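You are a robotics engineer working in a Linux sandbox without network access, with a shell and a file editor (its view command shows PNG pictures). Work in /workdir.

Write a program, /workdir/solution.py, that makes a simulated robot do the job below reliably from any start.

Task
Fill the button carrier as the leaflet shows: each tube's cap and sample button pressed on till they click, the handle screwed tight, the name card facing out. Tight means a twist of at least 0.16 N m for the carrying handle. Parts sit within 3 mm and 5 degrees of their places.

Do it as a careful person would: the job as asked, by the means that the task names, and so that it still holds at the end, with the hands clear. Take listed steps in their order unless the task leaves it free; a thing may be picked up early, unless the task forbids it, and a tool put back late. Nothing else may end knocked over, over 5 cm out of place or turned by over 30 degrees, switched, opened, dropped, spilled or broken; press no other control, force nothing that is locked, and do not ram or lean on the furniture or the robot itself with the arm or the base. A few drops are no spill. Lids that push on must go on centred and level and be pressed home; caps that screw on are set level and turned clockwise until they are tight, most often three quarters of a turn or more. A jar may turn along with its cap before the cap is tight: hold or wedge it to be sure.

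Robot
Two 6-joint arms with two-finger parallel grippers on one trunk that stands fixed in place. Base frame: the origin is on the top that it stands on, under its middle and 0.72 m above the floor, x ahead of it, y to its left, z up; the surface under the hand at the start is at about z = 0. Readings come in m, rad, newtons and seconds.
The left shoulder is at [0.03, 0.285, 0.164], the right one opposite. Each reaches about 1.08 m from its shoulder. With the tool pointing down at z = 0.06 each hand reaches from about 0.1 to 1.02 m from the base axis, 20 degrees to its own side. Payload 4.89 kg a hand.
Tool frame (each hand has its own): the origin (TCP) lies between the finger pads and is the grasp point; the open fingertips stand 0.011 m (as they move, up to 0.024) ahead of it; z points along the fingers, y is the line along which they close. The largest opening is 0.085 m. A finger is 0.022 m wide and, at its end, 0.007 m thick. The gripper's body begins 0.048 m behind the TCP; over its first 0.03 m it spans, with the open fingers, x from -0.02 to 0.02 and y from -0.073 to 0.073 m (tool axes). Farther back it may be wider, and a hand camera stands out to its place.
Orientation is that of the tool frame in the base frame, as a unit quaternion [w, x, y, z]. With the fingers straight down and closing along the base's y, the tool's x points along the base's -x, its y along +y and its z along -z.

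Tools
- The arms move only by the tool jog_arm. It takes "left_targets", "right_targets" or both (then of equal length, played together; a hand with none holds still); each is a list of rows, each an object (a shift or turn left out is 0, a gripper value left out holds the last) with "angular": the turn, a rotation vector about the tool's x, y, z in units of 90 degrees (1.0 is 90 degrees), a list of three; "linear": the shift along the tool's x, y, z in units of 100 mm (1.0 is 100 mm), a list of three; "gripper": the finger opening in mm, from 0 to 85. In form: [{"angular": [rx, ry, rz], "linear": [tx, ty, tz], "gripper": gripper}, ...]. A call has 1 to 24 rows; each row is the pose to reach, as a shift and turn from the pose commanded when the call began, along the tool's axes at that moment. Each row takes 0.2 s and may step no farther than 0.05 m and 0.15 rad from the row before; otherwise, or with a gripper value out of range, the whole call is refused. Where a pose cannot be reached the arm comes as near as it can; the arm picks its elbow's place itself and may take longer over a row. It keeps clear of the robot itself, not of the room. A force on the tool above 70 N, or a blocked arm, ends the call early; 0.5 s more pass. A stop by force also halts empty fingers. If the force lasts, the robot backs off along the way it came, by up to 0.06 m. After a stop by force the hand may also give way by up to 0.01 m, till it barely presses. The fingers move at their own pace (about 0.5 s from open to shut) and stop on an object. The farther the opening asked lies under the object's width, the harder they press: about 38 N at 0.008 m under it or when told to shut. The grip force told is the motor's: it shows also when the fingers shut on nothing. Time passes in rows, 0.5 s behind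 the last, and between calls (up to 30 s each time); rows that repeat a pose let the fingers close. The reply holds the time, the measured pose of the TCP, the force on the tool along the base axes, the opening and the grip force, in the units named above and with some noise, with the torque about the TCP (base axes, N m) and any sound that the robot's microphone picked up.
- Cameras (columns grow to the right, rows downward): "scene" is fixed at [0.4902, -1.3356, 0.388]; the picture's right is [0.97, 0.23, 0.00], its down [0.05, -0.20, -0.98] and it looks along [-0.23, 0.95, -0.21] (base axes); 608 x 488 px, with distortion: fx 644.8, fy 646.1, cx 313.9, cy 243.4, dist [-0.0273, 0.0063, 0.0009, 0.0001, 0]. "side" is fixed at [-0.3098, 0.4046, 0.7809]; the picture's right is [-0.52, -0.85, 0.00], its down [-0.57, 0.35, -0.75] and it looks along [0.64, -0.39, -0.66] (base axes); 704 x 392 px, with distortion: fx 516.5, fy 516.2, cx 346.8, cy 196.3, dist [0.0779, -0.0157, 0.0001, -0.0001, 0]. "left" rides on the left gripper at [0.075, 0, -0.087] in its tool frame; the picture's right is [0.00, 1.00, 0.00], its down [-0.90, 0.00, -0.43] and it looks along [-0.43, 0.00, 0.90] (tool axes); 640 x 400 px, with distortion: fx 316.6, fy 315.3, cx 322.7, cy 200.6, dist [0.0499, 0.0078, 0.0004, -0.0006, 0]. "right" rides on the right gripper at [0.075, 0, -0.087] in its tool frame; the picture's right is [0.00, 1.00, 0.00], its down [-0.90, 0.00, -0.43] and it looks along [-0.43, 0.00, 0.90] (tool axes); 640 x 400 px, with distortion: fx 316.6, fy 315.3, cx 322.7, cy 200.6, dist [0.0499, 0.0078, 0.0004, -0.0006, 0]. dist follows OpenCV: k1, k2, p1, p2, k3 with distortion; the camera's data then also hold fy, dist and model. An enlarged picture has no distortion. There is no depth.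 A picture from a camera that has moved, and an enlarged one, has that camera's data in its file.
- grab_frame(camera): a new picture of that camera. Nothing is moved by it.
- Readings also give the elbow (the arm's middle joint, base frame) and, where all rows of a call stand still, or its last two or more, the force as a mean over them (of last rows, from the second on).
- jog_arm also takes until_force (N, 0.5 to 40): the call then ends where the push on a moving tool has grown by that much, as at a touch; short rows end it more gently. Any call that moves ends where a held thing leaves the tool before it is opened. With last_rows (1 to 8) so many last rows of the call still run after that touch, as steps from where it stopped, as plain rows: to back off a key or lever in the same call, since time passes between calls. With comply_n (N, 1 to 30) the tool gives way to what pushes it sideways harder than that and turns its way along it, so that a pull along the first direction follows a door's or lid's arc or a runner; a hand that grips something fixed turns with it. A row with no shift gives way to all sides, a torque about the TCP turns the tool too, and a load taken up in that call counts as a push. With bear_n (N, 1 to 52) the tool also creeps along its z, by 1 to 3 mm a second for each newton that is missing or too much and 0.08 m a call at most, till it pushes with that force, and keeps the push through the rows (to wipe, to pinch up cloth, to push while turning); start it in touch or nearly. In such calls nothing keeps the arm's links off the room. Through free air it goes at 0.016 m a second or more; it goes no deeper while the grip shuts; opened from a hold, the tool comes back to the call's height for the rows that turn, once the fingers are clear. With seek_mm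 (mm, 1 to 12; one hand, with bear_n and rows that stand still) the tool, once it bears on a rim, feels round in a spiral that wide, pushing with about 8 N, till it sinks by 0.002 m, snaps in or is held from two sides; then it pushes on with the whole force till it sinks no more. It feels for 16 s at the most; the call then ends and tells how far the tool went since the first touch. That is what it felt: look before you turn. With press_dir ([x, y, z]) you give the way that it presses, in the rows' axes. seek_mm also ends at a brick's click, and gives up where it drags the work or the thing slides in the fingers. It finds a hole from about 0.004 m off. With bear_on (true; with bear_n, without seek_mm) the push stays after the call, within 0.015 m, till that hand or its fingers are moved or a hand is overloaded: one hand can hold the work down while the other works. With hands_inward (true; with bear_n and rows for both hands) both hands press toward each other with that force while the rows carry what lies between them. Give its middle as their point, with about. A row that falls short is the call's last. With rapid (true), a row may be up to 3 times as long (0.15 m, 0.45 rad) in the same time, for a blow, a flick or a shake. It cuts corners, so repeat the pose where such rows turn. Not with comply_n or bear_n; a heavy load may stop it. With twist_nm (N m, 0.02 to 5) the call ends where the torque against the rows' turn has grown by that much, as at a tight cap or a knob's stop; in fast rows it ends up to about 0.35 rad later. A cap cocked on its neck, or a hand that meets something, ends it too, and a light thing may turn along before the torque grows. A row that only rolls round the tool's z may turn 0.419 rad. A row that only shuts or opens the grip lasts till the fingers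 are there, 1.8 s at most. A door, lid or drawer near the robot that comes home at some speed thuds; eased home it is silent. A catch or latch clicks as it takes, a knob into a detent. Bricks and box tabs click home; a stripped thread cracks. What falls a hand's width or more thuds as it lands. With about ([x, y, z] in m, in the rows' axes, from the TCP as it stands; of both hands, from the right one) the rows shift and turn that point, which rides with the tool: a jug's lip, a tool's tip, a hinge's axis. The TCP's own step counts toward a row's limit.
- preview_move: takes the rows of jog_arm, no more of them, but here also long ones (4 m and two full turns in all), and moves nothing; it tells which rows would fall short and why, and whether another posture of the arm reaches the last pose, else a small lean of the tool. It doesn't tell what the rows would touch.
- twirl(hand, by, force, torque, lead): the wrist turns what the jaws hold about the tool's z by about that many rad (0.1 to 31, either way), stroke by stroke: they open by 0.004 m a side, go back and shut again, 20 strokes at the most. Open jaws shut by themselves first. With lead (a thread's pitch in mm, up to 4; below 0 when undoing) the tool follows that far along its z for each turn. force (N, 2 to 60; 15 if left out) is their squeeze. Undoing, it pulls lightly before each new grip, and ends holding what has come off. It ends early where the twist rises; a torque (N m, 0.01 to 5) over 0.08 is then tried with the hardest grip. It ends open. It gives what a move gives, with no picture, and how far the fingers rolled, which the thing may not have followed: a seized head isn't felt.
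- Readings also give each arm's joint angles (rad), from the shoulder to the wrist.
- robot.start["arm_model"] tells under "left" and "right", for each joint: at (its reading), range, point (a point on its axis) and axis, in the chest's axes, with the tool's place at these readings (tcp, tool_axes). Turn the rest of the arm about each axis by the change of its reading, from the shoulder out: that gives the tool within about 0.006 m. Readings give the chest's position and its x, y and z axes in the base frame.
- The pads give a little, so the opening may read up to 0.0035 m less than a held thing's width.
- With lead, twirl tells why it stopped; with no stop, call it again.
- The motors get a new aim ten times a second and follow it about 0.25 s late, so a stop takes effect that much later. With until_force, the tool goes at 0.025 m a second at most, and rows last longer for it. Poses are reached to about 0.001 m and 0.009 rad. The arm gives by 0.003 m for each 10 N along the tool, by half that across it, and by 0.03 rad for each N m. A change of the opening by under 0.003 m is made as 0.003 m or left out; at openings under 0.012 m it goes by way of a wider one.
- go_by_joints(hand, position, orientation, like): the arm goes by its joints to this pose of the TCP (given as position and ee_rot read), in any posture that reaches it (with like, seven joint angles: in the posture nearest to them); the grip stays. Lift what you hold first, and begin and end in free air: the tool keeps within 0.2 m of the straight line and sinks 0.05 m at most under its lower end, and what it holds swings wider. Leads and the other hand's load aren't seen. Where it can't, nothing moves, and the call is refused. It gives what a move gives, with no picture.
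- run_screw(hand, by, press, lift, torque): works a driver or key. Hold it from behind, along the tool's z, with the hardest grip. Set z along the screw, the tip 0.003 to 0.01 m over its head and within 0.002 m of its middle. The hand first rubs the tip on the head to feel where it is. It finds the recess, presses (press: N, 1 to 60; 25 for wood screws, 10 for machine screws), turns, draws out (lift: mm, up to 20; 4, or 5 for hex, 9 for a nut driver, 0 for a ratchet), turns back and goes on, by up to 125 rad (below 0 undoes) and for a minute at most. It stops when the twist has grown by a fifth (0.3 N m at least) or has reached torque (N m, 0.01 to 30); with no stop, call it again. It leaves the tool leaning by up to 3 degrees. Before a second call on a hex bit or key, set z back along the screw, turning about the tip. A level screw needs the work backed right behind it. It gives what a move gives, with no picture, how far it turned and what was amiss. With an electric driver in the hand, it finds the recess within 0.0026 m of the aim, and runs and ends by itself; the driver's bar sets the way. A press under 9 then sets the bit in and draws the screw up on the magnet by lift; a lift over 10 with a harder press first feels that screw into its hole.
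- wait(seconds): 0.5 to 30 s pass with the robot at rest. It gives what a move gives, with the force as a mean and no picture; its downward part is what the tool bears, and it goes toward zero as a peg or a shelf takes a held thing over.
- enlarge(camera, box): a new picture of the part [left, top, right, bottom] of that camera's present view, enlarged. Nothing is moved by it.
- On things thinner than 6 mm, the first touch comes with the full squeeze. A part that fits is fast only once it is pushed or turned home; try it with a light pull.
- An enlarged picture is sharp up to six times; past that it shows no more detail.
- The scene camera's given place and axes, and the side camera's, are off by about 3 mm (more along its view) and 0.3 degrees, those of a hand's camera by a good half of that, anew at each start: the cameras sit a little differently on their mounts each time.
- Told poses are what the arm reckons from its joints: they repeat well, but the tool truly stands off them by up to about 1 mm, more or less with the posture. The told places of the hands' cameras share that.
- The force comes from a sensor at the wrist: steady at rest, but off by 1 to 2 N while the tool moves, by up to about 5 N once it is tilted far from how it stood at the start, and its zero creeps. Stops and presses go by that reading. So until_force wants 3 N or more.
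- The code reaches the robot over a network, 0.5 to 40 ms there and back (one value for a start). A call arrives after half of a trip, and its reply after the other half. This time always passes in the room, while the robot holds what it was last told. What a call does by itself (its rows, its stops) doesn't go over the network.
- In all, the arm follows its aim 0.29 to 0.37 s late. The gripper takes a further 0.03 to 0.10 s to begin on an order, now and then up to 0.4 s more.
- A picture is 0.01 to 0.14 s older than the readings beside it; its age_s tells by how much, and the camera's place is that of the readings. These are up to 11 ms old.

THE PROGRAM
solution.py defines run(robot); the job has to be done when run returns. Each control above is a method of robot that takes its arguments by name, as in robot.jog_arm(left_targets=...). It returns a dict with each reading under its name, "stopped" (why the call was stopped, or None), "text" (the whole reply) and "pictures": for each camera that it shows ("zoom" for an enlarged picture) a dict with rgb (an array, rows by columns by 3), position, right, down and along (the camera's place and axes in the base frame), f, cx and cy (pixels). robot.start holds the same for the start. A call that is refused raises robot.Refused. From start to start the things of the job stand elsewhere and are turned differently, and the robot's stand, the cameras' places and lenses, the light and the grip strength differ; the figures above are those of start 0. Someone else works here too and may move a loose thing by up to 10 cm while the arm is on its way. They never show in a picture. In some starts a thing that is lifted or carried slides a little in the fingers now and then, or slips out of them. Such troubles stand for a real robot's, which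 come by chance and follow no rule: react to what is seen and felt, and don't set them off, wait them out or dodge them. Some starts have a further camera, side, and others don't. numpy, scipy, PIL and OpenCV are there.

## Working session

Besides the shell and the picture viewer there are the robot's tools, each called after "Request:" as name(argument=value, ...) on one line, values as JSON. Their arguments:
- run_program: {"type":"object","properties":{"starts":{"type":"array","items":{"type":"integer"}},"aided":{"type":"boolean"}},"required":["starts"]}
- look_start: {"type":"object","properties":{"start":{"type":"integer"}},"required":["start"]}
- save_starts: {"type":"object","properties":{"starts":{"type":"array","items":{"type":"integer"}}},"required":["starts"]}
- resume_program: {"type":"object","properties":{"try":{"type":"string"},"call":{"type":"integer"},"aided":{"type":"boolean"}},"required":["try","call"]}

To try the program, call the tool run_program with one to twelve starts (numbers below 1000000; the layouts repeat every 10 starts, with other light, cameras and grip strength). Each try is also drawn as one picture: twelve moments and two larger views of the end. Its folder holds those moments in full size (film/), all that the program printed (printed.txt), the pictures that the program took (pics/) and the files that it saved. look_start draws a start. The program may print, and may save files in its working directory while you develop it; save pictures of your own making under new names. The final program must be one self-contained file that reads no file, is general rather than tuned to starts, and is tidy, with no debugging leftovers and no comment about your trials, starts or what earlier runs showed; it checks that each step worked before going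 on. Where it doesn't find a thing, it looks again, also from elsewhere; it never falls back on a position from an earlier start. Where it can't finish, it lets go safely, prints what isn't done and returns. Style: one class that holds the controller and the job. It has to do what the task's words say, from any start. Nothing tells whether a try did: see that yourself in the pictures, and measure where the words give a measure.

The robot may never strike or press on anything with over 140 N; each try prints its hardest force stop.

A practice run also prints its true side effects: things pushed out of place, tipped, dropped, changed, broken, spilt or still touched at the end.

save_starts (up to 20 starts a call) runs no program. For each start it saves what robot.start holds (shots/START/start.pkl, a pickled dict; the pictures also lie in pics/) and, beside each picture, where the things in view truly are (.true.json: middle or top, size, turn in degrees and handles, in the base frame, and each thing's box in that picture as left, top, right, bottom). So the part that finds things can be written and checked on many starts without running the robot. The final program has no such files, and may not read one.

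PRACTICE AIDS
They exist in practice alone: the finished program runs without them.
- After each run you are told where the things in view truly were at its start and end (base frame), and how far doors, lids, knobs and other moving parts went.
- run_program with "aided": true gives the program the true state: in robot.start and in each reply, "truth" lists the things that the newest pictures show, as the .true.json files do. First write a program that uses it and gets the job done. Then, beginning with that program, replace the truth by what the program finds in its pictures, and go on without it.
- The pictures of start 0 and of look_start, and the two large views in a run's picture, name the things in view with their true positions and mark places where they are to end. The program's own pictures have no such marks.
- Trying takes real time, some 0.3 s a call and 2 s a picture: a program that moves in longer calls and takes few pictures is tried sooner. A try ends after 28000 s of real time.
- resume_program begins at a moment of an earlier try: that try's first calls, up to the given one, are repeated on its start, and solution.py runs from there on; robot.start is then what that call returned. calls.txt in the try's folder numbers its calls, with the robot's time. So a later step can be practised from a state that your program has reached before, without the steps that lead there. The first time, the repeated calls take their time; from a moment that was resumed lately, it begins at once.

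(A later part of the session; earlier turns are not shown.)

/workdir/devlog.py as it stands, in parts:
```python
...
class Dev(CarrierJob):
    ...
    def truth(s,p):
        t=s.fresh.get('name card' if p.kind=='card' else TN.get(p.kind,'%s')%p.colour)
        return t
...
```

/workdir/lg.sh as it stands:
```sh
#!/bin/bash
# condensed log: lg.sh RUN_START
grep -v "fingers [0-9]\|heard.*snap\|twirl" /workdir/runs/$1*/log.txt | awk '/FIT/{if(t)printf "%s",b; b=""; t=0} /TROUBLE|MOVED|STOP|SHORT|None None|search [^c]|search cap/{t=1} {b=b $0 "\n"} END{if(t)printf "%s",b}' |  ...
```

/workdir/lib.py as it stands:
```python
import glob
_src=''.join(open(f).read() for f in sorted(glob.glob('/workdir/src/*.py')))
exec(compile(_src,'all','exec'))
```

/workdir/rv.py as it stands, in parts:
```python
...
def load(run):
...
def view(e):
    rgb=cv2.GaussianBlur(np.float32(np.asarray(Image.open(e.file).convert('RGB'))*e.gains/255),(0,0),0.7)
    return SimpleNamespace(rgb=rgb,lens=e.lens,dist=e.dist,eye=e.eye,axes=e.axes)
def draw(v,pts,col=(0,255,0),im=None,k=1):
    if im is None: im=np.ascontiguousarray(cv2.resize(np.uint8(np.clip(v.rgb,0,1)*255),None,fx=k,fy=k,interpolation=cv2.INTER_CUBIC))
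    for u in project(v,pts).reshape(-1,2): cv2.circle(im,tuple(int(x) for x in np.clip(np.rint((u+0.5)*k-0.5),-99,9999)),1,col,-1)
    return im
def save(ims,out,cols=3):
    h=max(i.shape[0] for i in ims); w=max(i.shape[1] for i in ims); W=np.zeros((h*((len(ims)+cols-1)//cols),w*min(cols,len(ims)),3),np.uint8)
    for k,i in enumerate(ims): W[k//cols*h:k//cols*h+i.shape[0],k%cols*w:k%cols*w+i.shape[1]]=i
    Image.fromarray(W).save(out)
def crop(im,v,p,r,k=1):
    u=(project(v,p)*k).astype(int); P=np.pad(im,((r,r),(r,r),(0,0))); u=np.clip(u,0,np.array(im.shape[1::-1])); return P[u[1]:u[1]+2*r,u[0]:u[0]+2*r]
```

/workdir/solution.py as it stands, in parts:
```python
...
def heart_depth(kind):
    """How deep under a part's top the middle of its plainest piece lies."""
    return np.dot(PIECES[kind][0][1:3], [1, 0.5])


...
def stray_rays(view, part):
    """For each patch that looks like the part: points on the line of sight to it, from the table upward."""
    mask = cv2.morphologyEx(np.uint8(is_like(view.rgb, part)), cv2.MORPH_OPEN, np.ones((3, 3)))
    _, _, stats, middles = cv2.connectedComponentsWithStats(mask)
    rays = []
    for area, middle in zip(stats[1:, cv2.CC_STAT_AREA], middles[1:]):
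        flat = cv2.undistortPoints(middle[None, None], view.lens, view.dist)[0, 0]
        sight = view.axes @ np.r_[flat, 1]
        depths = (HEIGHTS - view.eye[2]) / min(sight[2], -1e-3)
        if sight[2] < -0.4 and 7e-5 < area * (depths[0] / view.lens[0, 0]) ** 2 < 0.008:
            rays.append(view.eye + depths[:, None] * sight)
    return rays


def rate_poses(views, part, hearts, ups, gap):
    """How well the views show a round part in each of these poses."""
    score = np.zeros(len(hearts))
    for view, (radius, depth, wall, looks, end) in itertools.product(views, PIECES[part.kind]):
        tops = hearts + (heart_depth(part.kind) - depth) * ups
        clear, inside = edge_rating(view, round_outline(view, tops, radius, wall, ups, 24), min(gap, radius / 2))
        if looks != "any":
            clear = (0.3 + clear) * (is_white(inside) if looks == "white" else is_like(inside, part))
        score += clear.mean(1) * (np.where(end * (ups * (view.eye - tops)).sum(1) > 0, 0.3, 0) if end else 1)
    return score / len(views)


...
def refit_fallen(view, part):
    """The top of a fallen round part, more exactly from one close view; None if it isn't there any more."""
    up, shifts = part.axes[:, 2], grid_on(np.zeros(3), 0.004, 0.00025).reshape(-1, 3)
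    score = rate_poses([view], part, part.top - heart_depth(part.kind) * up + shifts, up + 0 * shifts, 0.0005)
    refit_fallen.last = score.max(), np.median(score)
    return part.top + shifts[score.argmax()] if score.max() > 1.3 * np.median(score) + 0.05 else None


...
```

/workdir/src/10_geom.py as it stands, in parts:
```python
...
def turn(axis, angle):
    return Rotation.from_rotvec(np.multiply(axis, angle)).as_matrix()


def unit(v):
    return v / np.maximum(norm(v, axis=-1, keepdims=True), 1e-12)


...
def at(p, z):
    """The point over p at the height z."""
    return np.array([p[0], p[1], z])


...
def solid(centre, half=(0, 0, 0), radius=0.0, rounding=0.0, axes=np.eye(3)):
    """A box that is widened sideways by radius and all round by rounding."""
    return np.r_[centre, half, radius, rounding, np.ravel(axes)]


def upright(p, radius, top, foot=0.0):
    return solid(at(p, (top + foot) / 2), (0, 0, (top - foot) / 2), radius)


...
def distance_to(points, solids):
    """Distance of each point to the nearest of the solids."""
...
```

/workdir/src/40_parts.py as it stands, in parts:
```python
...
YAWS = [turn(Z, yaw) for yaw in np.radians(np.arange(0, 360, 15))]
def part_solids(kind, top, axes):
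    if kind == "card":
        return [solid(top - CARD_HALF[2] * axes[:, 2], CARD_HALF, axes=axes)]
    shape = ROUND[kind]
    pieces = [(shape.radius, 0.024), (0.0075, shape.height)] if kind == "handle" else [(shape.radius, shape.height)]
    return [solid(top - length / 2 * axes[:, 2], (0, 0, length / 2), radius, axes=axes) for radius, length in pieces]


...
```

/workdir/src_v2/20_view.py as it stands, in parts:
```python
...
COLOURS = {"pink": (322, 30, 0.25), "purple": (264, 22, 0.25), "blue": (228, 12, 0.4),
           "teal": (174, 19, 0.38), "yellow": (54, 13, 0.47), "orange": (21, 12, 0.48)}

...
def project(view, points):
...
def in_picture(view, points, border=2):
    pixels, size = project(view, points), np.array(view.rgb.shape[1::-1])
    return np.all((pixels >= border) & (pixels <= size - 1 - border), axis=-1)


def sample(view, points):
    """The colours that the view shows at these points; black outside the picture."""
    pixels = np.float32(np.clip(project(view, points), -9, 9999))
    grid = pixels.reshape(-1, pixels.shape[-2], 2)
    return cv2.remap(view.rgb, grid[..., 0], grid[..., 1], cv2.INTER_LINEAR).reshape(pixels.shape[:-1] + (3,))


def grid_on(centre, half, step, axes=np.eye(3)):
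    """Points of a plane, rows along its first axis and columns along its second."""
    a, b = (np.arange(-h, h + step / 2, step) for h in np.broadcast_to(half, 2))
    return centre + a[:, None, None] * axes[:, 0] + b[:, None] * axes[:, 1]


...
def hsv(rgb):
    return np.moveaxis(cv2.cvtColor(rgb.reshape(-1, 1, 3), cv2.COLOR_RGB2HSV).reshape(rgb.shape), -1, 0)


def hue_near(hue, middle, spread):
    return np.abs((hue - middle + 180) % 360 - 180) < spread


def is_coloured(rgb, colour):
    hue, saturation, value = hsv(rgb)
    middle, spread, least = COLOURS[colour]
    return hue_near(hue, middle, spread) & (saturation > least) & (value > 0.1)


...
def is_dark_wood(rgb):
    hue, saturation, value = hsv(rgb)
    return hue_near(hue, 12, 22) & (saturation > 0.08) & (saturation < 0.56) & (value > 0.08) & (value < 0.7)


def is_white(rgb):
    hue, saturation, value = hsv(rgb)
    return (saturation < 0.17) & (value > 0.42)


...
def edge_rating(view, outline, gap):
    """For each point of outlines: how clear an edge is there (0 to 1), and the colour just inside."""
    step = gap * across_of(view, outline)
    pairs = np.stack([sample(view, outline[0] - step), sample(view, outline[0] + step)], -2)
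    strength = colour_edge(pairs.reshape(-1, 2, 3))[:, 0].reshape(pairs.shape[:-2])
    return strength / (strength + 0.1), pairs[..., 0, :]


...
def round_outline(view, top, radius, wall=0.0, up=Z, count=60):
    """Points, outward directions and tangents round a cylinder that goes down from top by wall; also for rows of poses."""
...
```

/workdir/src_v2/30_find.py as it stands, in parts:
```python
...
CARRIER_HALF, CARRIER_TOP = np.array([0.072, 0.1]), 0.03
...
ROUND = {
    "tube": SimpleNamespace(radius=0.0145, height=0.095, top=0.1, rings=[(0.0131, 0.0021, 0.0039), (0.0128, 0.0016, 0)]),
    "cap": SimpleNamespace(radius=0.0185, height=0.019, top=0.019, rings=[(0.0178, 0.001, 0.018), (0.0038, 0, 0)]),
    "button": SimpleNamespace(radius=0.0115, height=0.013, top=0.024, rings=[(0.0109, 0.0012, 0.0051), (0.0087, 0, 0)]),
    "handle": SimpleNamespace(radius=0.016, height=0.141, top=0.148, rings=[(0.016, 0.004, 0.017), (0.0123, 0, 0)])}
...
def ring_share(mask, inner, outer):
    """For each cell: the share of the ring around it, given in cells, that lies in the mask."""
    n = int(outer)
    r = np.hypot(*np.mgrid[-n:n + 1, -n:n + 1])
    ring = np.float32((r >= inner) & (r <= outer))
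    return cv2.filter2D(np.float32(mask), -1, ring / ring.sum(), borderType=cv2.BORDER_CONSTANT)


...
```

```bash
cd /workdir; ./lg.sh 029_start31 | head -150
```

```text
[24|13] FIT pink tube
[24|13] plan left True cost 0.4049 tilt 0 (0.0 0.0 -8.3) 0.2
[28|16] spot (0.6 1.7 0.0) [0.8667 3.162] [(-0.7 0.2 0.5) tilt 0]
[34|20] DROPS {'teal tube': 0.5708265835935702, 'pink tube': 0.48768388979161326, 'yellow cap': 0.3361817318078132, 'pink cap': 0.
[39|21] PRACTICE DROP pink tube (211.9 132.4 129.5)
[46|26] TROUBLE the pink tube is not in the fingers
[46|26] search pink tube (219.3 108.0 131.8) True
[67|35] located (233.0 80.3 16.0) [1.079 3]
[67|35] found (233.0 80.3 16.0) tilt 83 [(-1.4 2.3 5.1) tilt 90]
[67|35] TROUBLE no hand has room for the pink tube
[67|35] search pink tube (233.0 80.3 16.0) True
[100|45] located (235.0 84.0 29.6) [0.9935 3]
[100|45] found (235.0 84.0 29.6) tilt 70 [(-0.4 2.0 1.4) tilt 90]
[100|45] TROUBLE no hand has room for the pink tube
[100|45] search pink tube (235.0 84.0 29.6) True
[134|55] located (238.2 92.2 36.1) [0.8097 3]
[134|55] found (238.2 92.2 36.1) tilt 50 [(2.2 6.7 9.7) tilt 90]
[134|55] TROUBLE no hand has room for the pink tube
[134|55] search pink tube (238.2 92.2 36.1) True
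[189|63] located (235.6 84.0 8.9) [0.9078 3]
[189|63] found (235.6 84.0 8.9) tilt 102 [(3.3 2.1 -4.1) tilt 90]
[189|63] plan right False cost 3.582 tilt 63 (14.6 0.0 -82.3) 7.3
[211|69] spot (-1.5 0.0 0.0) [1.024 0.6304] [(4.8 2.1 -4.1) tilt 90]
[230|77] lower 13.32 (-0.0 0.2 13.3) (1.60 -0.90 0.10) True
[233|79] search pink tube (400.0 -69.3 27.8) True
[256|88] located (397.5 -69.5 28.3) [0.7489 3]
[256|88] found (397.5 -69.5 28.3) tilt 73 [(2.5 1.1 0.6) tilt 90]
[256|88] plan right True cost 1.918 tilt -36 (-4.5 0.0 -9.8) 1
[262|90] spot (1.8 0.8 0.0) [0.9054 0.5373] [(0.8 0.3 0.6) tilt 90]
[284|99] seat (250.2 42.7 103.0) (-3.0 -1.1 0.0) [0.2398 2.28]
[284|100] hold 0.0288 22.6 moved (0.1 0.9 0.6) 1.732 [(0.8 -2.0 -2.6) tilt 18]
[288|102] lower 22.72 (0.7 0.3 22.7) (-1.00 0.10 0.50) True
[292|105] lower 21.98 (0.1 0.3 22.0) (-1.30 0.10 1.20) True
[321|128] TROUBLE the pink tube doesn't go in
[327|131] lower 0.4092 (0.8 -0.1 0.4) (-0.80 0.10 1.30) True
[330|133] search pink tube (400.8 -60.1 95.4) True
[355|143] located (404.5 -51.8 34.1) [0.5249 3]
[384|155] located (397.9 2.9 11.8) [0.9501 4]
[384|155] found (397.9 2.9 11.8) tilt 96 [(0.5 1.3 -1.8) tilt 90]
[384|155] plan right True cost 2.36 tilt 55 (14.5 0.0 -5.9) 1.1
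[389|157] spot (0.8 -3.2 0.0) [1.054 0.4824] [(-0.2 4.6 -1.8) tilt 90]
[410|165] seat (251.8 44.2 103.0) (1.6 1.5 0.0) [0.3977 2.25]
[410|166] hold 0.0288 22.5 moved (1.3 0.6 -3.4) 2.457 [(-0.7 -1.4 4.7) tilt 7]
[414|168] lower 20.12 (-0.1 -0.1 20.1) (1.90 -1.50 2.10) True
[418|171] lower 19.81 (1.0 -0.5 19.8) (2.30 -2.50 1.10) True
[446|194] TROUBLE the pink tube doesn't go in
[452|197] lower -0.5905 (-0.2 -0.4 -0.6) (1.70 -1.50 2.60) True
[455|199] FIT yellow tube
[455|199] plan right True cost 0.3558 tilt 0 (0.0 0.0 -8.3) 0.2
[460|201] MOVED pink button tube (250.0 42.0 107.0) (390.0 -33.0 48.0) 0
[460|201] spot (-0.4 3.7 -0.0) [0.8095 3.304] [(0.9 -0.1 0.5) tilt 0]
[476|208] seat (250.8 -25.1 103.0) (-0.7 -1.3 0.0) [0.4912 2.834]
[476|209] hold 0.0288 23.2 moved (0.0 0.3 -0.5) 2.282 [(0.5 -0.1 0.3) tilt 0]
[481|211] lower 0.4 (-0.1 0.1 0.4) (-200.0 -200.0 0.0) True
[484|214] seated (0.1 0.2 0.0) [0.7429 3.441] [(1.2 -0.1 0.5) tilt 0]
[484|214] FIT teal tube
[484|214] plan right True cost 0.3724 tilt 0 (0.0 0.0 -8.3) 0.2
[487|216] spot (-0.2 2.1 0.0) [0.7333 3.053] [(1.3 -1.0 0.5) tilt 0]
[500|221] PRACTICE DROP teal tube (315.0 -52.8 104.7)
[507|226] TROUBLE the teal tube is not in the fingers
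[507|226] search teal tube (312.4 -84.4 108.1) True
[529|235] located (315.2 -75.8 73.4) [0.607 3]
[558|247] located (320.5 -68.3 91.0) [0.8043 4]
[558|247] found (320.5 -68.3 91.0) tilt 8 [(1.7 -3.0 4.1) tilt 0]
[558|247] plan right True cost 0.2133 tilt 0 (0.0 0.0 -8.3) 0.2
[562|249] spot (1.8 0.3 0.0) [1.178 0.4788] [(-0.0 -3.3 4.1) tilt 0]
[574|256] seat (251.6 -92.3 103.0) (1.3 0.8 0.0) [0.3275 2.655]
[574|257] hold 0.0288 22.1 moved (-0.0 0.9 -1.5) 1.848 [(1.3 -2.3 4.3) tilt 8]
[578|259] lower 18.32 (0.1 1.5 18.3) (500.0 400.0 100.0) True
[582|262] lower 17.91 (0.7 0.5 17.9) (500.0 -200.0 -500.0) True
[610|285] TROUBLE the teal tube doesn't go in
[616|288] lower -1.777 (0.4 0.5 -1.8) (-100.0 -100.0 -400.0) True
[619|290] search teal tube (370.4 -119.5 93.2) True
[643|299] located (369.9 -135.5 77.2) [0.6694 3]
[672|311] located (372.3 -129.1 77.4) [0.6799 4]
[702|323] located (374.2 -126.8 74.3) [0.7114 4]
[702|323] found (374.2 -126.8 74.3) tilt 24 [(6.3 9.2 17.0) tilt 0]
[702|323] plan right True cost 0.2895 tilt 0 (0.0 0.0 -8.3) 0.2
[713|326] spot (0.0 2.0 0.0) [0.6927 0.4655] [(6.3 7.2 17.0) tilt 0]
[726|333] seat (251.0 -92.9 103.0) (-0.6 -0.6 0.0) [0.386 2.085]
[726|334] hold 0.0288 22.7 moved (0.0 0.3 -3.5) 4.023 [(1.8 0.8 19.3) tilt 24]
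[730|336] lower 5.951 (0.6 0.1 6.0) (400.0 -400.0 600.0) True
[734|338] FIT blue tube
[734|338] plan right True cost 0.5311 tilt 0 (0.0 0.0 -8.3) 0.2
[738|340] MOVED teal button tube (254.0 -92.0 122.0) (120.0 -189.0 15.0) 90
[738|340] MOVED teal cap (219.0 -229.0 10.0) (240.0 -251.0 10.0) 0
[738|340] spot (-0.5 1.5 -0.0) [0.6571 3.22] [(1.0 -0.6 0.5) tilt 0]
[758|348] seat (166.6 42.8 103.0) (-1.1 -0.8 0.0) [0.2807 2.213]
[758|349] hold 0.0288 22.8 moved (0.0 0.6 0.5) 2.621 [(1.4 -0.5 0.5) tilt 0]
[763|351] lower -0.8999 (-0.1 0.2 -0.9) (200.0 0.0 300.0) True
[766|354] seated (0.0 -0.2 0.0) [0.8571 3.508] [(1.4 0.5 0.5) tilt 0]
[797|370] FIT orange tube
[797|370] plan right True cost 0.5114 tilt 0 (0.0 0.0 -8.3) 0.2
[801|372] spot (-0.8 2.0 -0.0) [0.7619 3.036] [(1.4 -0.2 0.5) tilt 0]
[824|381] seat (165.2 -95.7 103.0) (-0.8 -3.4 0.0) [0.269 1.8]
[824|382] hold 0.0288 23 moved (-0.5 0.3 -0.0) 2.388 [(1.1 -0.0 0.9) tilt 0]
[828|384] lower 21.2 (-0.5 0.2 21.2) (300.0 -100.0 0.0) True
[831|387] lower 20.8 (0.6 -0.0 20.8) (-100.0 400.0 -700.0) True
[860|410] TROUBLE the orange tube doesn't go in
[870|414] lower 0.3006 (-0.0 0.1 0.3) (100.0 -500.0 300.0) True
[873|416] search orange tube (460.0 300.1 95.3) True
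[895|425] located (454.7 285.4 68.8) [0.5704 3]
[926|437] located (456.4 292.9 79.8) [0.5939 4]
[968|453] located (454.4 287.4 96.2) [0.825 4]
[968|453] found (454.4 287.4 96.2) tilt 0 [(-0.4 0.6 -0.7) tilt 0]
[968|453] plan right True cost 0.5741 tilt 0 (0.0 0.0 -8.3) 0.2
[971|455] spot (-0.2 0.0 0.0) [1.409 0.5146] [(-0.1 0.6 -0.7) tilt 0]
[994|464] seat (166.9 -93.2 103.0) (1.7 2.5 0.0) [0.3012 2.467]
[994|465] hold 0.0288 22.5 moved (-0.2 0.9 0.5) 2.433 [(1.5 0.6 -0.3) tilt 0]
[999|467] lower 0.2386 (0.2 -0.2 0.2) (500.0 0.0 0.0) True
[1002|469] FIT yellow cap
[1002|469] plan left True cost 1.68 tilt -24 (-6.3 0.0 8.8) 1.1
[1024|475] MOVED orange button tube (167.0 -94.0 102.0) (168.0 -93.0 56.0) 0
[1024|475] spot (2.8 -0.6 0.0) [0.9608 4.857] [(0.3 1.3 0.3) tilt 0]
[1038|480] PRACTICE DROP yellow cap (164.5 -205.5 33.2)
[1044|485] TROUBLE the yellow cap is not in the fingers
[1044|485] search yellow cap (170.0 -195.3 39.4) True
[1065|494] located (159.7 -203.9 19.4) [0.7584 3]
[1065|494] found (159.7 -203.9 19.4) tilt 7 [(-0.5 -1.0 -0.2) tilt 0]
[1065|494] plan left True cost 0.5802 tilt 0 (0.0 0.0 6.9) 0.2
[1068|496] spot (-0.5 -0.8 0.0) [0.9838 0.3666] [(-0.0 -0.2 -0.2) tilt 0]
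[1088|504] MOVED teal button tube (120.0 -189.0 15.0) (110.0 -183.0 14.0) 90
[1088|504] MOVED blue cap (79.0 -194.0 10.0) (72.0 -191.0 10.0) 0
[1088|504] seat (251.1 -25.9 110.0) (0.3 -0.8 0.0) [0.7333 3.476]
[1088|505] hold 0.0371 23.1 moved (-0.5 -0.0 0.0) 2.665 [(0.0 -0.3 -1.0) tilt 7]
[1094|507] lower 1.303 (0.5 -0.2 1.3) (-200.0 -300.0 0.0) True
[1098|511] seated (0.7 -1.4 1.0) [0.8922 4.103] [(0.5 0.5 0.3) tilt 0]
[1108|517] FIT teal cap
[1108|517] plan left True cost 0.2756 tilt 0 (0.0 0.0 6.9) 0.2
[1113|520] spot (20.6 -24.6 0.0) [0.9118 4.972] [(1.0 0.1 0.3) tilt 0]
[1113|520] plan left True cost 0.2456 tilt 0 (0.0 0.0 6.9) 0.2
[1115|522] spot (-0.1 0.1 0.0) [0.8922 4.771] [(1.1 0.0 0.3) tilt 0]
[1131|530] seat None None [0.1714 2.077]
[1131|531] carrier (210.1 -24.8 3.4)
[1133|533] seat None None [0.2476 2.313]
[1133|534] carrier (210.1 -24.9 3.9)
[1133|535] seat None None [0.2571 2.126]
[1133|536] carrier (210.1 -24.9 2.7)
[1133|537] seat None None [0.2667 2.144]
[1133|538] carrier (210.0 -24.9 1.5)
[1133|538] TROUBLE the teal cap doesn't get to its place
[1140|541] lower 0.001678 (0.3 -0.2 0.0) (500.0 -400.0 400.0) True
[1143|543] search teal cap (190.3 -210.2 19.0) True
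[1169|553] located (190.7 -209.9 20.2) [1.075 3]
[1169|553] found (190.7 -209.9 20.2) tilt 0 [(0.3 -0.1 -0.9) tilt 0]
[1169|553] plan left True cost 0.2127 tilt 0 (0.0 0.0 6.9) 0.2
[1172|555] spot (0.0 0.0 0.0) [1.223 0.4072] [(0.3 -0.1 -0.9) tilt 0]
[1189|563] seat None None [0.2476 1.623]
[1189|564] carrier (209.5 -24.6 -1.2)
[1189|565] seat None None [0.2095 1.624]
```

```bash
cd /workdir; cat > t45.py <<'E'
from rv import *
import sys
L=load('029_start30')+load('029_start31')
C=[e for e in L if e.why=='close_views']
print(len(C))
sel=[e for e in C if e.now.endswith('tube')]
ims=[]
for e in sel[0:6]+sel[18:21]+sel[-3:]:
    ims.append(cv2.resize(np.uint8(np.clip(view(e).rgb,0,1)*255),None,fx=0.8,fy=0.8,interpolation=cv2.INTER_AREA))
save(ims,'v/a.png',3)
E
python3 t45.py
```

```text
219
```

View /workdir/v/a.png

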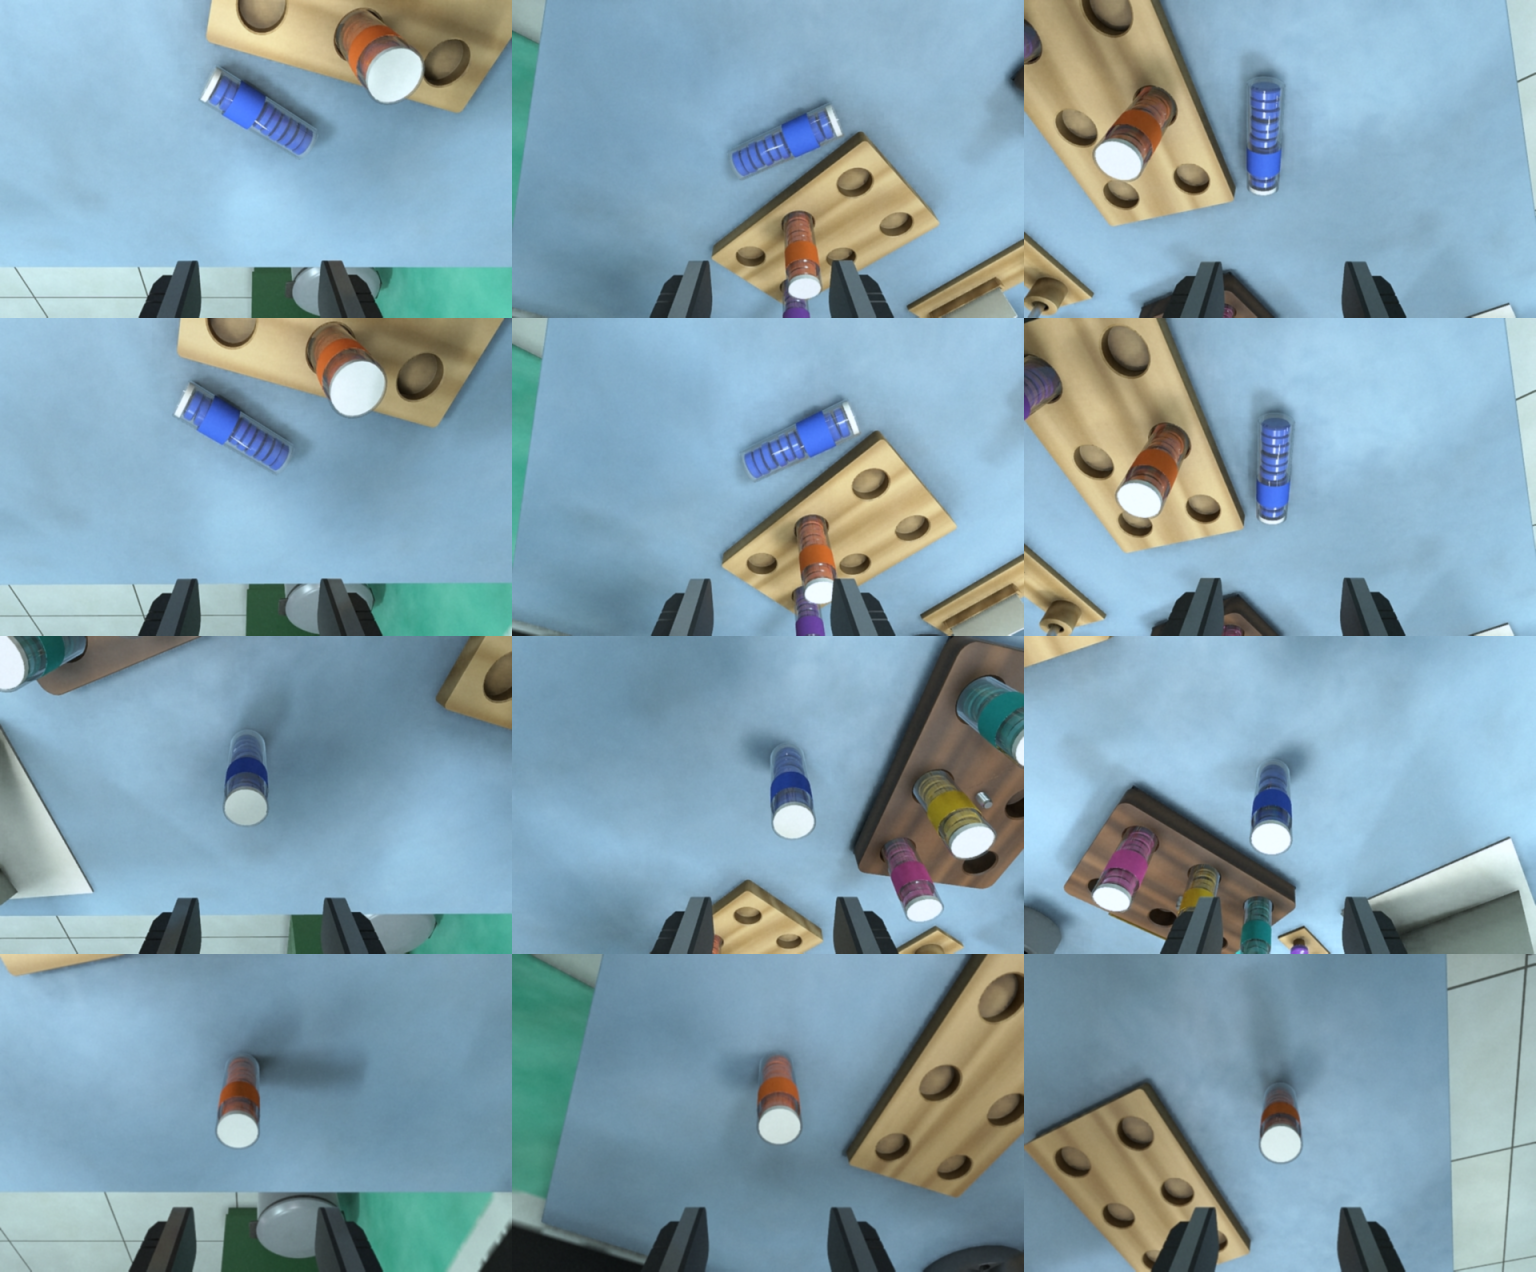

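```bash
cd /workdir; cat > t45.py <<'E'
from rv import *
import sys
ims=[]
for run,idx in (('029_start30',(0,1,2)),('029_start31',(3,4,5))):
    sel=[e for e in load(run) if e.why=='close_views' and e.now=='handle']
    for i in idx: ims.append(cv2.resize(np.uint8(np.clip(view(sel[i]).rgb,0,1)*255),None,fx=0.8,fy=0.8,interpolation=cv2.INTER_AREA))
sel=[e for e in load('029_start30') if e.why=='close_views' and e.now=='yellow cap']
for i in (0,1,2): ims.append(cv2.resize(np.uint8(np.clip(view(sel[i]).rgb,0,1)*255),None,fx=0.8,fy=0.8,interpolation=cv2.INTER_AREA))
save(ims,'v/a.png',3)
E
python3 t45.py
```

```text
(no output)
```

View /workdir/v/a.png

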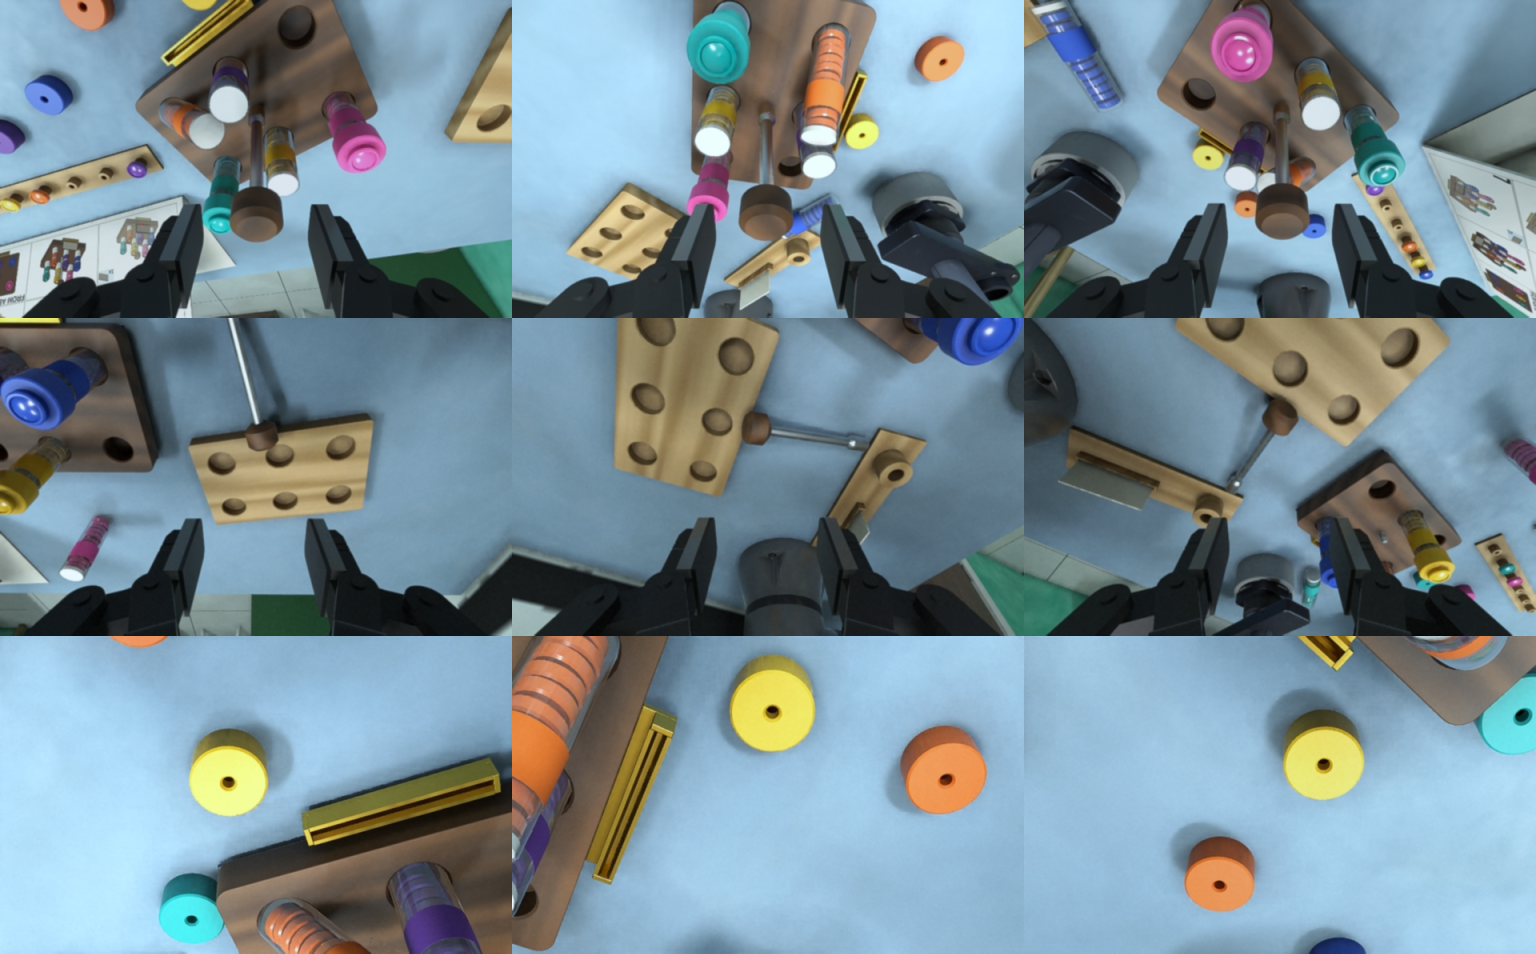

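```bash
cd /workdir; cat > t46.py <<'E'
from rv import *
import collections
D=collections.defaultdict(list); K=collections.defaultdict(list)
for run in ['025_start%d'%i for i in range(40,50)]+['026_start44','026_start47','029_start30','029_start31']:
    L=load(run)
    for e in L[::3]:
        if e.why=='tour' : continue
        v=None
        for n,t in e.truth.items():
            if n.endswith(' cap') and t['tilt']==0:
                top=np.array(t['centre'])+0.0093*Z; P=top+0.0145*np.array([a[:,0] for a in YAWS])
                vv=SimpleNamespace(rgb=np.zeros((400,640,3)),lens=e.lens,dist=e.dist,eye=e.eye,axes=e.axes)
                if norm(top-e.eye)/e.lens[0,0]<0.0009 and in_picture(vv,P,10).all() and n!=e.now and project(vv,top)[1]<250:
                    v=v or view(e); c=np.median(sample(v,P[None])[0],0); h=hsv(c[None])[:,0]; col=n.split()[0]
                    if hue_near(h[0],COLOURS[col][0],35) and h[2]>0.3: D[col].append(np.r_[h,is_coloured(c[None],col)[0]]); K[col].append((run,e.n,c/e.gains,e.gains))
for c,r in D.items():
    r=np.array(r); print(c,len(r),'ok',r[:,3].mean().round(2),'hue',np.percentile(r[:,0],[1,10,50,90,99]),'sat%',100*np.percentile(r[:,1],[1,10,50,90,99]),'val',100*np.percentile(r[:,2],[1,50,99]))
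    for i in np.flatnonzero(r[:,3]==0)[::3][:5]: print('    ',K[c][i][0],r[i,:3]*[1,100,100],K[c][i][2]*255,K[c][i][3]*100)
E
python3 t46.py
```

```text
teal 22 ok 0.86 hue [173.8 180.5 181.7 183.9 191.3] sat% [ 9.6 21.3 63.1 70.8 76.1] val [31.8 75.1 88.2]
     025_start49 [172.3   9.1  31.7] [73.8 80.7 80.3] [ 99.5 100.   99.3]
purple 10 ok 1.0 hue [255.5 258.  261.5 265.5 265.5] sat% [44.  45.  55.3 57.7 59.1] val [31.7 49.7 65.7]
pink 16 ok 1.0 hue [301.6 313.2 316.7 320.5 321.5] sat% [37.8 42.7 44.9 56.8 60.1] val [56.3 85.9 95.2]
yellow 21 ok 0.9 hue [48.  48.2 49.7 53.1 65.4] sat% [43.  62.  76.3 82.3 85.7] val [46.  63.9 99. ]
     029_start30 [63.5 43.4 96.2] [249.7 245.4 130.7] [ 95.8 100.  106.2]
blue 8 ok 1.0 hue [224.3 224.8 226.  226.4 227.2] sat% [58.7 64.8 68.2 72.3 72.6] val [57.  69.6 92.2]
```

```bash
cd /workdir; python3 - <<'E'
s=open('src/20_view.py').read()
s=s.replace("""    middle, spread, least = COLOURS[colour]
    return hue_near(hue, middle, spread) & (saturation > least) & (value > 0.1)""","""    middle, spread, least = COLOURS[colour]
    return hue_near(hue, middle, spread) & (saturation > least * np.where(value > 0.92, 0.75, 1)) & (value > 0.1)""")
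s=s.replace('"yellow": (54, 13, 0.47)','"yellow": (56, 15, 0.47)')
open('src/20_view.py','w').write(s)
E
cat > src/35_fallen.py <<'E'


# ---------------------------------------------------------------- finding what has fallen

# The cylinders that make up each round part, its plainest one first: radius, depth under the part's top, length, what it
# looks like, the end of the part that has to face the camera for it to show (1 the top, -1 the foot, 0 either), and its weight.
PIECES = {"tube": [(0.0147, 0.02, 0.022, "part", 0, 0.3), (0.0131, 0.0021, 0.0039, "white", 0, 0.35),
                   (0.0145, 0.004, 0.091, "any", 0, 0.2), (0.0112, 0.044, 0.047, "part", 0, 0.15)],
          "cap": [(0.018, 0.001, 0.018, "part", 0, 0.75), (0.0027, 0.001, 0, "any", 1, 0.25), (0.0162, 0.019, 0, "any", -1, 0.25)],
          "button": [(0.011, 0.0012, 0.0051, "part", 0, 0.75), (0.0085, 0, 0, "part", 1, 0.25), (0.0025, 0.0065, 0.0065, "part", -1, 0.25)],
          "handle": [(0.016, 0.004, 0.017, "part", 0, 0.5), (0.0045, 0.028, 0.1, "any", 0, 0.5)]}
HEIGHTS = np.arange(0.002, 0.175, 0.004)


def heart_depth(kind):
    """How deep under a part's top the middle of its plainest piece lies."""
    return np.dot(PIECES[kind][0][1:3], [1, 0.5])


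def is_like(rgb, part):
    return is_coloured(rgb, part.colour) if part.colour else is_dark_wood(rgb) if part.kind == "handle" else is_white(rgb)


def stray_rays(view, part):
    """For each patch that looks like the part: points on the line of sight to it, from the table upward."""
    mask = cv2.morphologyEx(np.uint8(is_like(view.rgb, part)), cv2.MORPH_OPEN, np.ones((3, 3)))
    _, _, stats, middles = cv2.connectedComponentsWithStats(mask)
    rays = []
    for area, middle in zip(stats[1:, cv2.CC_STAT_AREA], middles[1:]):
        flat = cv2.undistortPoints(middle[None, None], view.lens, view.dist)[0, 0]
        sight = view.axes @ np.r_[flat, 1]
        depths = (HEIGHTS - view.eye[2]) / min(sight[2], -1e-3)
        if sight[2] < -0.4 and 7e-5 < area * (depths[0] / view.lens[0, 0]) ** 2 < 0.008:
            rays.append(view.eye + depths[:, None] * sight)
    return rays


def likely_hearts(views, part, places):
    """Those of the places at which the views agree most on a patch of the part's colour and size."""
    radius, filled = PIECES[part.kind][0][0], 0
    for view in views:
        mask, size = is_like(view.rgb, part), radius * view.lens[0, 0] / norm(places.mean(0) - view.eye)
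        blobs = ring_share(mask, 0, 0.8 * size) - 0.5 * ring_share(mask, 1.5 * size, 2 * size)
        pixels = np.int32(np.clip(project(view, places), 0, np.array(mask.shape[::-1]) - 1))
        filled = filled + blobs[pixels[:, 1], pixels[:, 0]] * in_picture(view, places)
    hearts = []
    for _ in range(24):
        hearts.append(places[filled.argmax()])
        filled = np.where(norm(places - hearts[-1], axis=1) < 0.6 * radius, 0, filled)
    return np.array(hearts)


def rate_poses(views, part, hearts, ups, gap):
    """How well the views show a round part in each of these poses."""
    score = np.zeros(len(hearts))
    for view, (radius, depth, wall, looks, end, weight) in itertools.product(views, PIECES[part.kind]):
        tops = hearts + (heart_depth(part.kind) - depth) * ups
        clear, inside = edge_rating(view, round_outline(view, tops, radius, wall, ups, 8 if wall > 0.04 else 24), min(gap, radius / 2))
        if looks != "any":
            clear = (0.25 + 0.75 * clear) * (is_white(inside) if looks == "white" else is_like(inside, part))
        score += weight * clear.mean(1) * (end * (ups * (view.eye - tops)).sum(1) >= 0)
    return score / len(views)


def fit_fallen(views, part, places, nests):
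    """The top and the axes of a round part that lies in any pose at one of the places, and how well it shows there.

    Nests are places of its top where it may have come to stand upright.
    """
    random, depth = np.random.default_rng(0), heart_depth(part.kind)
    lever = max(ROUND[part.kind].radius, ROUND[part.kind].height / 2.5)
    hearts = np.repeat(likely_hearts(views, part, places), 250, 0)
    ups = np.vstack([unit(random.normal(size=hearts.shape)), [Z] * len(nests)])
    hearts = np.vstack([hearts, np.array(nests) - depth * Z])
    for gap, count in ((0.006, 120), (0.003, 60), (0.0015, 30), (0.0008, 15), (0.0005, 10)):
        best = np.argsort(-rate_poses(views, part, hearts, ups, gap))[:count]
        hearts, ups = np.vstack([hearts[best]] * 2), np.vstack([ups[best], -ups[best]])
        score = rate_poses(views, part, hearts, ups, gap)
        for _ in range(24):
            shift, lean = gap * random.normal(size=(2, 2 * count, 3)) * random.random((2, 2 * count, 1)) ** 2
            tried = hearts + shift, unit(ups + lean / lever)
            rating = rate_poses(views, part, *tried, gap)
            better = rating > score
            hearts[better], ups[better], score[better] = tried[0][better], tried[1][better], rating[better]
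    heart, up = hearts[score.argmax()], ups[score.argmax()]
    tilt, yaw = np.arccos(up[2]), np.arctan2(up[1], up[0])
    fit_fallen.last = tilt
    square = np.round(tilt / (np.pi / 2)) * np.pi / 2
    axes = turn(Z, yaw) @ turn(Y, square if abs(tilt - square) < 0.0025 / lever else tilt)
    return heart + depth * axes[:, 2], axes, score.max()


def refit_fallen(view, part):
    """The top of a fallen round part, more exactly from one close view; None if it isn't there any more."""
    up, shifts = part.axes[:, 2], grid_on(np.zeros(3), 0.004, 0.00025).reshape(-1, 3)
    score = rate_poses([view], part, part.top - heart_depth(part.kind) * up + shifts, up + 0 * shifts, 0.0005)
    refit_fallen.last = score.max(), np.median(score)
    return part.top + shifts[score.argmax()] if score.max() > 1.3 * np.median(score) + 0.03 else None
E
cat > t47.py <<'E'
from rv import *
import time,sys
TN={'tube':'%s button tube','cap':'%s cap','button':'%s sample button'}
H={'tube':0.0475,'cap':0.0093,'button':0.0063,'handle':0.07}
def aim(G):
    A=np.zeros((3,3)); b=np.zeros(3)
    for e in G:
        d=unit(e.axes@np.linalg.solve(e.lens,[320,200,1])); M=np.eye(3)-np.outer(d,d); A+=M; b+=M@e.eye
    return np.linalg.solve(A,b)
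def groups(runs):
    out=[]
    for run in runs:
        G=[]
        for e in load(run)+[None]:
            if G and (e is None or e.why!='close_views' or len(G)==3 or e.now!=G[0].now):
                if len(G)==3: out.append((run,G))
                G=[]
            if e is not None and e.why=='close_views' and all(norm(e.eye-o.eye)>0.07 for o in G): G.append(e)
    return out
def one(run,G,ims=None):
    name=G[0].now; k=name.split()[-1]; part=SimpleNamespace(kind=k,colour=name.split()[0] if k!='handle' else None)
    t=next((e.truth[TN[k]%part.colour] for e in G if k in TN and TN[k]%part.colour in e.truth),None)
    V=[view(e) for e in G]; a=aim(G); c=G[0].carrier
    places=(grid_on(at(a,0),0.08,0.004)[:,:,None]+HEIGHTS[:,None]*Z).reshape(-1,3)
    alike=[]
    for kk in TN:
        for e in G:
            o=e.truth.get(TN[kk]%part.colour)
            if o and kk!=k and o['tilt']<10: alike+=part_solids(kk,np.array(o['centre'])+H[kk]*Z,np.eye(3))
    if k=='handle': alike=[solid(at(c,0.015),np.r_[CARRIER_HALF,0.015],axes=turn(Z,c[2]))]
    t0=time.time(); top,ax,sc=fit_fallen(V,part,places[distance_to(places,alike)>0.003],[at(c,0.175)])
    mid=top-H[k]*ax[:,2]
    print(run[-2:],G[0].n,name,'%.2f'%sc,'tilt %.0f'%np.degrees(fit_fallen.last),*((t['tilt'],'err',(mid-t['centre'])*1e3,'aim off %.0f'%(1e3*norm((a-t['centre'])[:2]))) if t else (top*1e3,)),'%.0fs'%(time.time()-t0),flush=True)
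    if ims is not None:
        for v in V:
            pts=np.vstack([round_outline(v,top-d*ax[:,2],r,w,ax[:,2],24)[0] for r,d,w,*_ in PIECES[k]])
            ims.append(crop(draw(v,pts,k=1),v,mid,120,1))
if __name__=='__main__':
    for run,G in groups(sys.argv[1:]): one(run,G)
E
python3 t47.py 029_start30 > d1.txt 2>&1 & python3 t47.py 029_start31 > d2.txt 2>&1; wait; cat d1.txt d2.txt
```

```text
30 74 blue tube 0.37 tilt 90 90 err [-0.4 -0.   1. ] aim off 15 4s
30 86 blue tube 0.37 tilt 90 90 err [-0.4  0.   1.5] aim off 23 4s
30 109 blue tube 0.32 tilt 92 90 err [0.4 0.  1.7] aim off 41 4s
30 122 blue tube 0.33 tilt 90 90 err [-0.1 -0.5  1.9] aim off 18 4s
30 144 blue tube 0.32 tilt 89 90 err [0.6 0.4 1.3] aim off 88 4s
30 156 blue tube 0.34 tilt 90 90 err [-0.5  0.3  1. ] aim off 9 5s
30 221 blue tube 0.35 tilt 1 0 err [-0.1 -0.3  2.1] aim off 15 4s
30 233 blue tube 0.36 tilt 1 0 err [0.1 0.3 2.3] aim off 9 4s
30 245 blue tube 0.35 tilt 1 0 err [-0.2 -0.1  1.3] aim off 8 4s
30 262 blue tube 0.36 tilt 1 0 err [ 0.3 -0.1  2. ] aim off 11 4s
30 318 blue tube 0.35 tilt 1 0 err [-0.5 -0.3  1.5] aim off 7 4s
30 371 orange tube 0.29 tilt 90 90 err [0.4 0.2 0.7] aim off 22 4s
30 427 orange tube 0.37 tilt 0 0 err [ 0.3 -0.5  1.5] aim off 10 4s
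30 441 orange tube 0.36 tilt 0 0 err [ 0.2 -0.7  1.5] aim off 6 4s
30 452 orange tube 0.38 tilt 1 0 err [ 0.5 -0.5  1.8] aim off 6 4s
30 489 pink cap 0.69 tilt 0 0 err [ 0.6 -0.7  1.5] aim off 42 3s
30 501 pink cap 0.68 tilt 1 0 err [ 0.6 -0.6  1.6] aim off 3 3s
30 547 yellow cap 0.46 tilt 4 0 err [-0.4 -0.6  1.1] aim off 20 3s
30 561 yellow cap 0.52 tilt 5 0 err [-0.   0.6  0.8] aim off 13 3s
30 581 yellow cap 0.48 tilt 2 0 err [-0.6  0.   1.3] aim off 29 3s
30 650 blue cap 0.69 tilt 1 0 err [-0.4 -0.3  1.6] aim off 2 3s
30 711 blue cap 0.73 tilt 0 0 err [ 0.1 -0.5  2.1] aim off 1 3s
30 743 blue cap 0.73 tilt 1 0 err [-0.5  0.3  2.2] aim off 1 3s
30 775 blue cap 0.75 tilt 1 0 err [0.6 0.4 1.9] aim off 1 3s
30 806 blue cap 0.72 tilt 2 0 err [-0.4  0.3  2. ] aim off 1 3s
30 882 purple cap 0.57 tilt 2 0 err [0.3 0.3 1.9] aim off 0 3s
30 936 purple cap 0.56 tilt 3 0 err [-0.4  0.2  1.7] aim off 2 3s
30 991 purple cap 0.56 tilt 4 0 err [-0.2 -0.2  1.6] aim off 0 3s
30 1046 purple cap 0.52 tilt 3 0 err [-0.2  0.6  2.1] aim off 1 3s
30 1058 purple cap 0.49 tilt 6 0 err [0.6 0.4 1.9] aim off 78 3s
30 1071 purple cap 0.56 tilt 5 0 err [-0.4  0.6  2.4] aim off 3 3s
30 1126 purple cap 0.54 tilt 5 0 err [-0.7 -0.1  1.3] aim off 2 3s
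30 1202 orange cap 0.56 tilt 0 [ 100.5 -179.1   20.3] 3s
30 1234 orange cap 0.52 tilt 4 [ 129.7 -149.5   20.7] 3s
30 1246 orange cap 0.49 tilt 4 [ 129.7 -149.8   20.2] 3s
30 1256 orange cap 0.30 tilt 92 [219.6 -98.5  70.3] 3s
30 1268 orange cap 0.17 tilt 38 [197.8 -58.6 108.9] 3s
30 1286 orange cap 0.29 tilt 117 [230.9 -77.1  66.6] 3s
30 1368 handle 0.29 tilt 58 [243.6 -29.8 170.3] 2s
30 1394 handle 0.21 tilt 111 [362.9  30.6 115.3] 2s
30 1409 handle 0.30 tilt 59 [176.5  30.6  35.8] 2s
30 1420 handle 0.18 tilt 137 [ 287.2 -273.   135.6] 2s
31 28 pink tube 0.33 tilt 87 90 err [ 0.1 -1.3 -0.1] aim off 20 4s
31 38 pink tube 0.34 tilt 87 90 err [ 0.4 -1.9 -0.5] aim off 50 4s
31 48 pink tube 0.34 tilt 90 90 err [ 0.1 -1.   0.2] aim off 47 4s
31 57 pink tube 0.35 tilt 88 90 err [-0.5 -1.5 -0.9] aim off 42 5s
31 81 pink tube 0.32 tilt 89 90 err [-1.2  1.  -0.4] aim off 47 4s
31 136 pink tube 0.31 tilt 94 90 err [-0.3 -1.7  1.1] aim off 17 4s
31 148 pink tube 0.29 tilt 83 90 err [-1.9  2.1 -2.9] aim off 14 4s
31 228 teal tube 0.38 tilt 0 0 err [-1.3  0.3  0.7] aim off 23 4s
31 240 teal tube 0.36 tilt 2 0 err [-1.7  0.7  0.8] aim off 8 4s
31 292 teal tube 0.36 tilt 1 0 err [-0.7  0.   0.6] aim off 14 4s
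31 304 teal tube 0.36 tilt 1 0 err [-1.4  0.5  0.5] aim off 10 4s
31 316 teal tube 0.39 tilt 1 0 err [-0.5  0.2  0.8] aim off 9 4s
31 418 orange tube 0.31 tilt 2 0 err [ 0.1 -0.2  1.6] aim off 12 5s
31 430 orange tube 0.33 tilt 2 0 err [-0.4 -0.8  1. ] aim off 11 4s
31 446 orange tube 0.31 tilt 1 0 err [-0.  -0.4  0.2] aim off 11 4s
31 487 yellow cap 0.53 tilt 3 0 err [-0.2  0.1 -0. ] aim off 13 3s
31 546 teal cap 0.73 tilt 1 0 err [-0.3  0.2  0.8] aim off 1 3s
31 578 teal cap 0.72 tilt 0 0 err [ 0.4 -0.8  1.2] aim off 1 3s
31 609 teal cap 0.70 tilt 2 0 err [-0.2 -0.1  1.1] aim off 0 3s
31 640 teal cap 0.68 tilt 2 0 err [ 0.3 -0.1  0.7] aim off 0 3s
31 671 teal cap 0.72 tilt 2 0 err [-0.1  0.1  1. ] aim off 1 3s
31 946 handle 0.24 tilt 170 [161.9  81.7  76. ] 2s
31 958 handle 0.27 tilt 87 [242.8 199.   32.7] 2s
31 979 handle 0.27 tilt 79 [243.2 199.2  35.9] 2s
31 991 handle 0.30 tilt 139 [ 257.4 -106.1   29.6] 2s
31 1003 handle 0.25 tilt 80 [243.2 198.4  33.7] 2s
31 1013 handle 0.32 tilt 170 [ 153.7 -109.4   17.9] 2s
31 1027 handle 0.26 tilt 80 [243.4 198.   33.3] 2s
31 1036 handle 0.16 tilt 72 [-172.    13.8  134.3] 2s
31 1046 handle 0.31 tilt 82 [ 160.8 -121.3   29.6] 2s
```

```bash
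cd /workdir; cat > t48.py <<'E'
from t47 import *
GG={(r[-2:],G[0].n):(r,G) for r,G in groups(['029_start30','029_start31'])}
ims=[]
for key in (('30',74),('30',233),('31',148),('31',979),('30',1368),('30',561)):
    r,G=GG[key]; one(r,G,ims)
ims=[cv2.resize(i,None,fx=1.1,fy=1.1) for i in ims]
save(ims,'v/a.png',6)
E
python3 t48.py
```

```text
30 74 blue tube 0.37 tilt 90 90 err [-0.4 -0.   1. ] aim off 15 4s
30 233 blue tube 0.36 tilt 1 0 err [0.1 0.3 2.3] aim off 9 4s
31 148 pink tube 0.29 tilt 83 90 err [-1.9  2.1 -2.9] aim off 14 4s
31 979 handle 0.27 tilt 79 [243.2 199.2  35.9] 2s
30 1368 handle 0.29 tilt 58 [243.6 -29.8 170.3] 2s
30 561 yellow cap 0.52 tilt 5 0 err [-0.   0.6  0.8] aim off 13 3s
```

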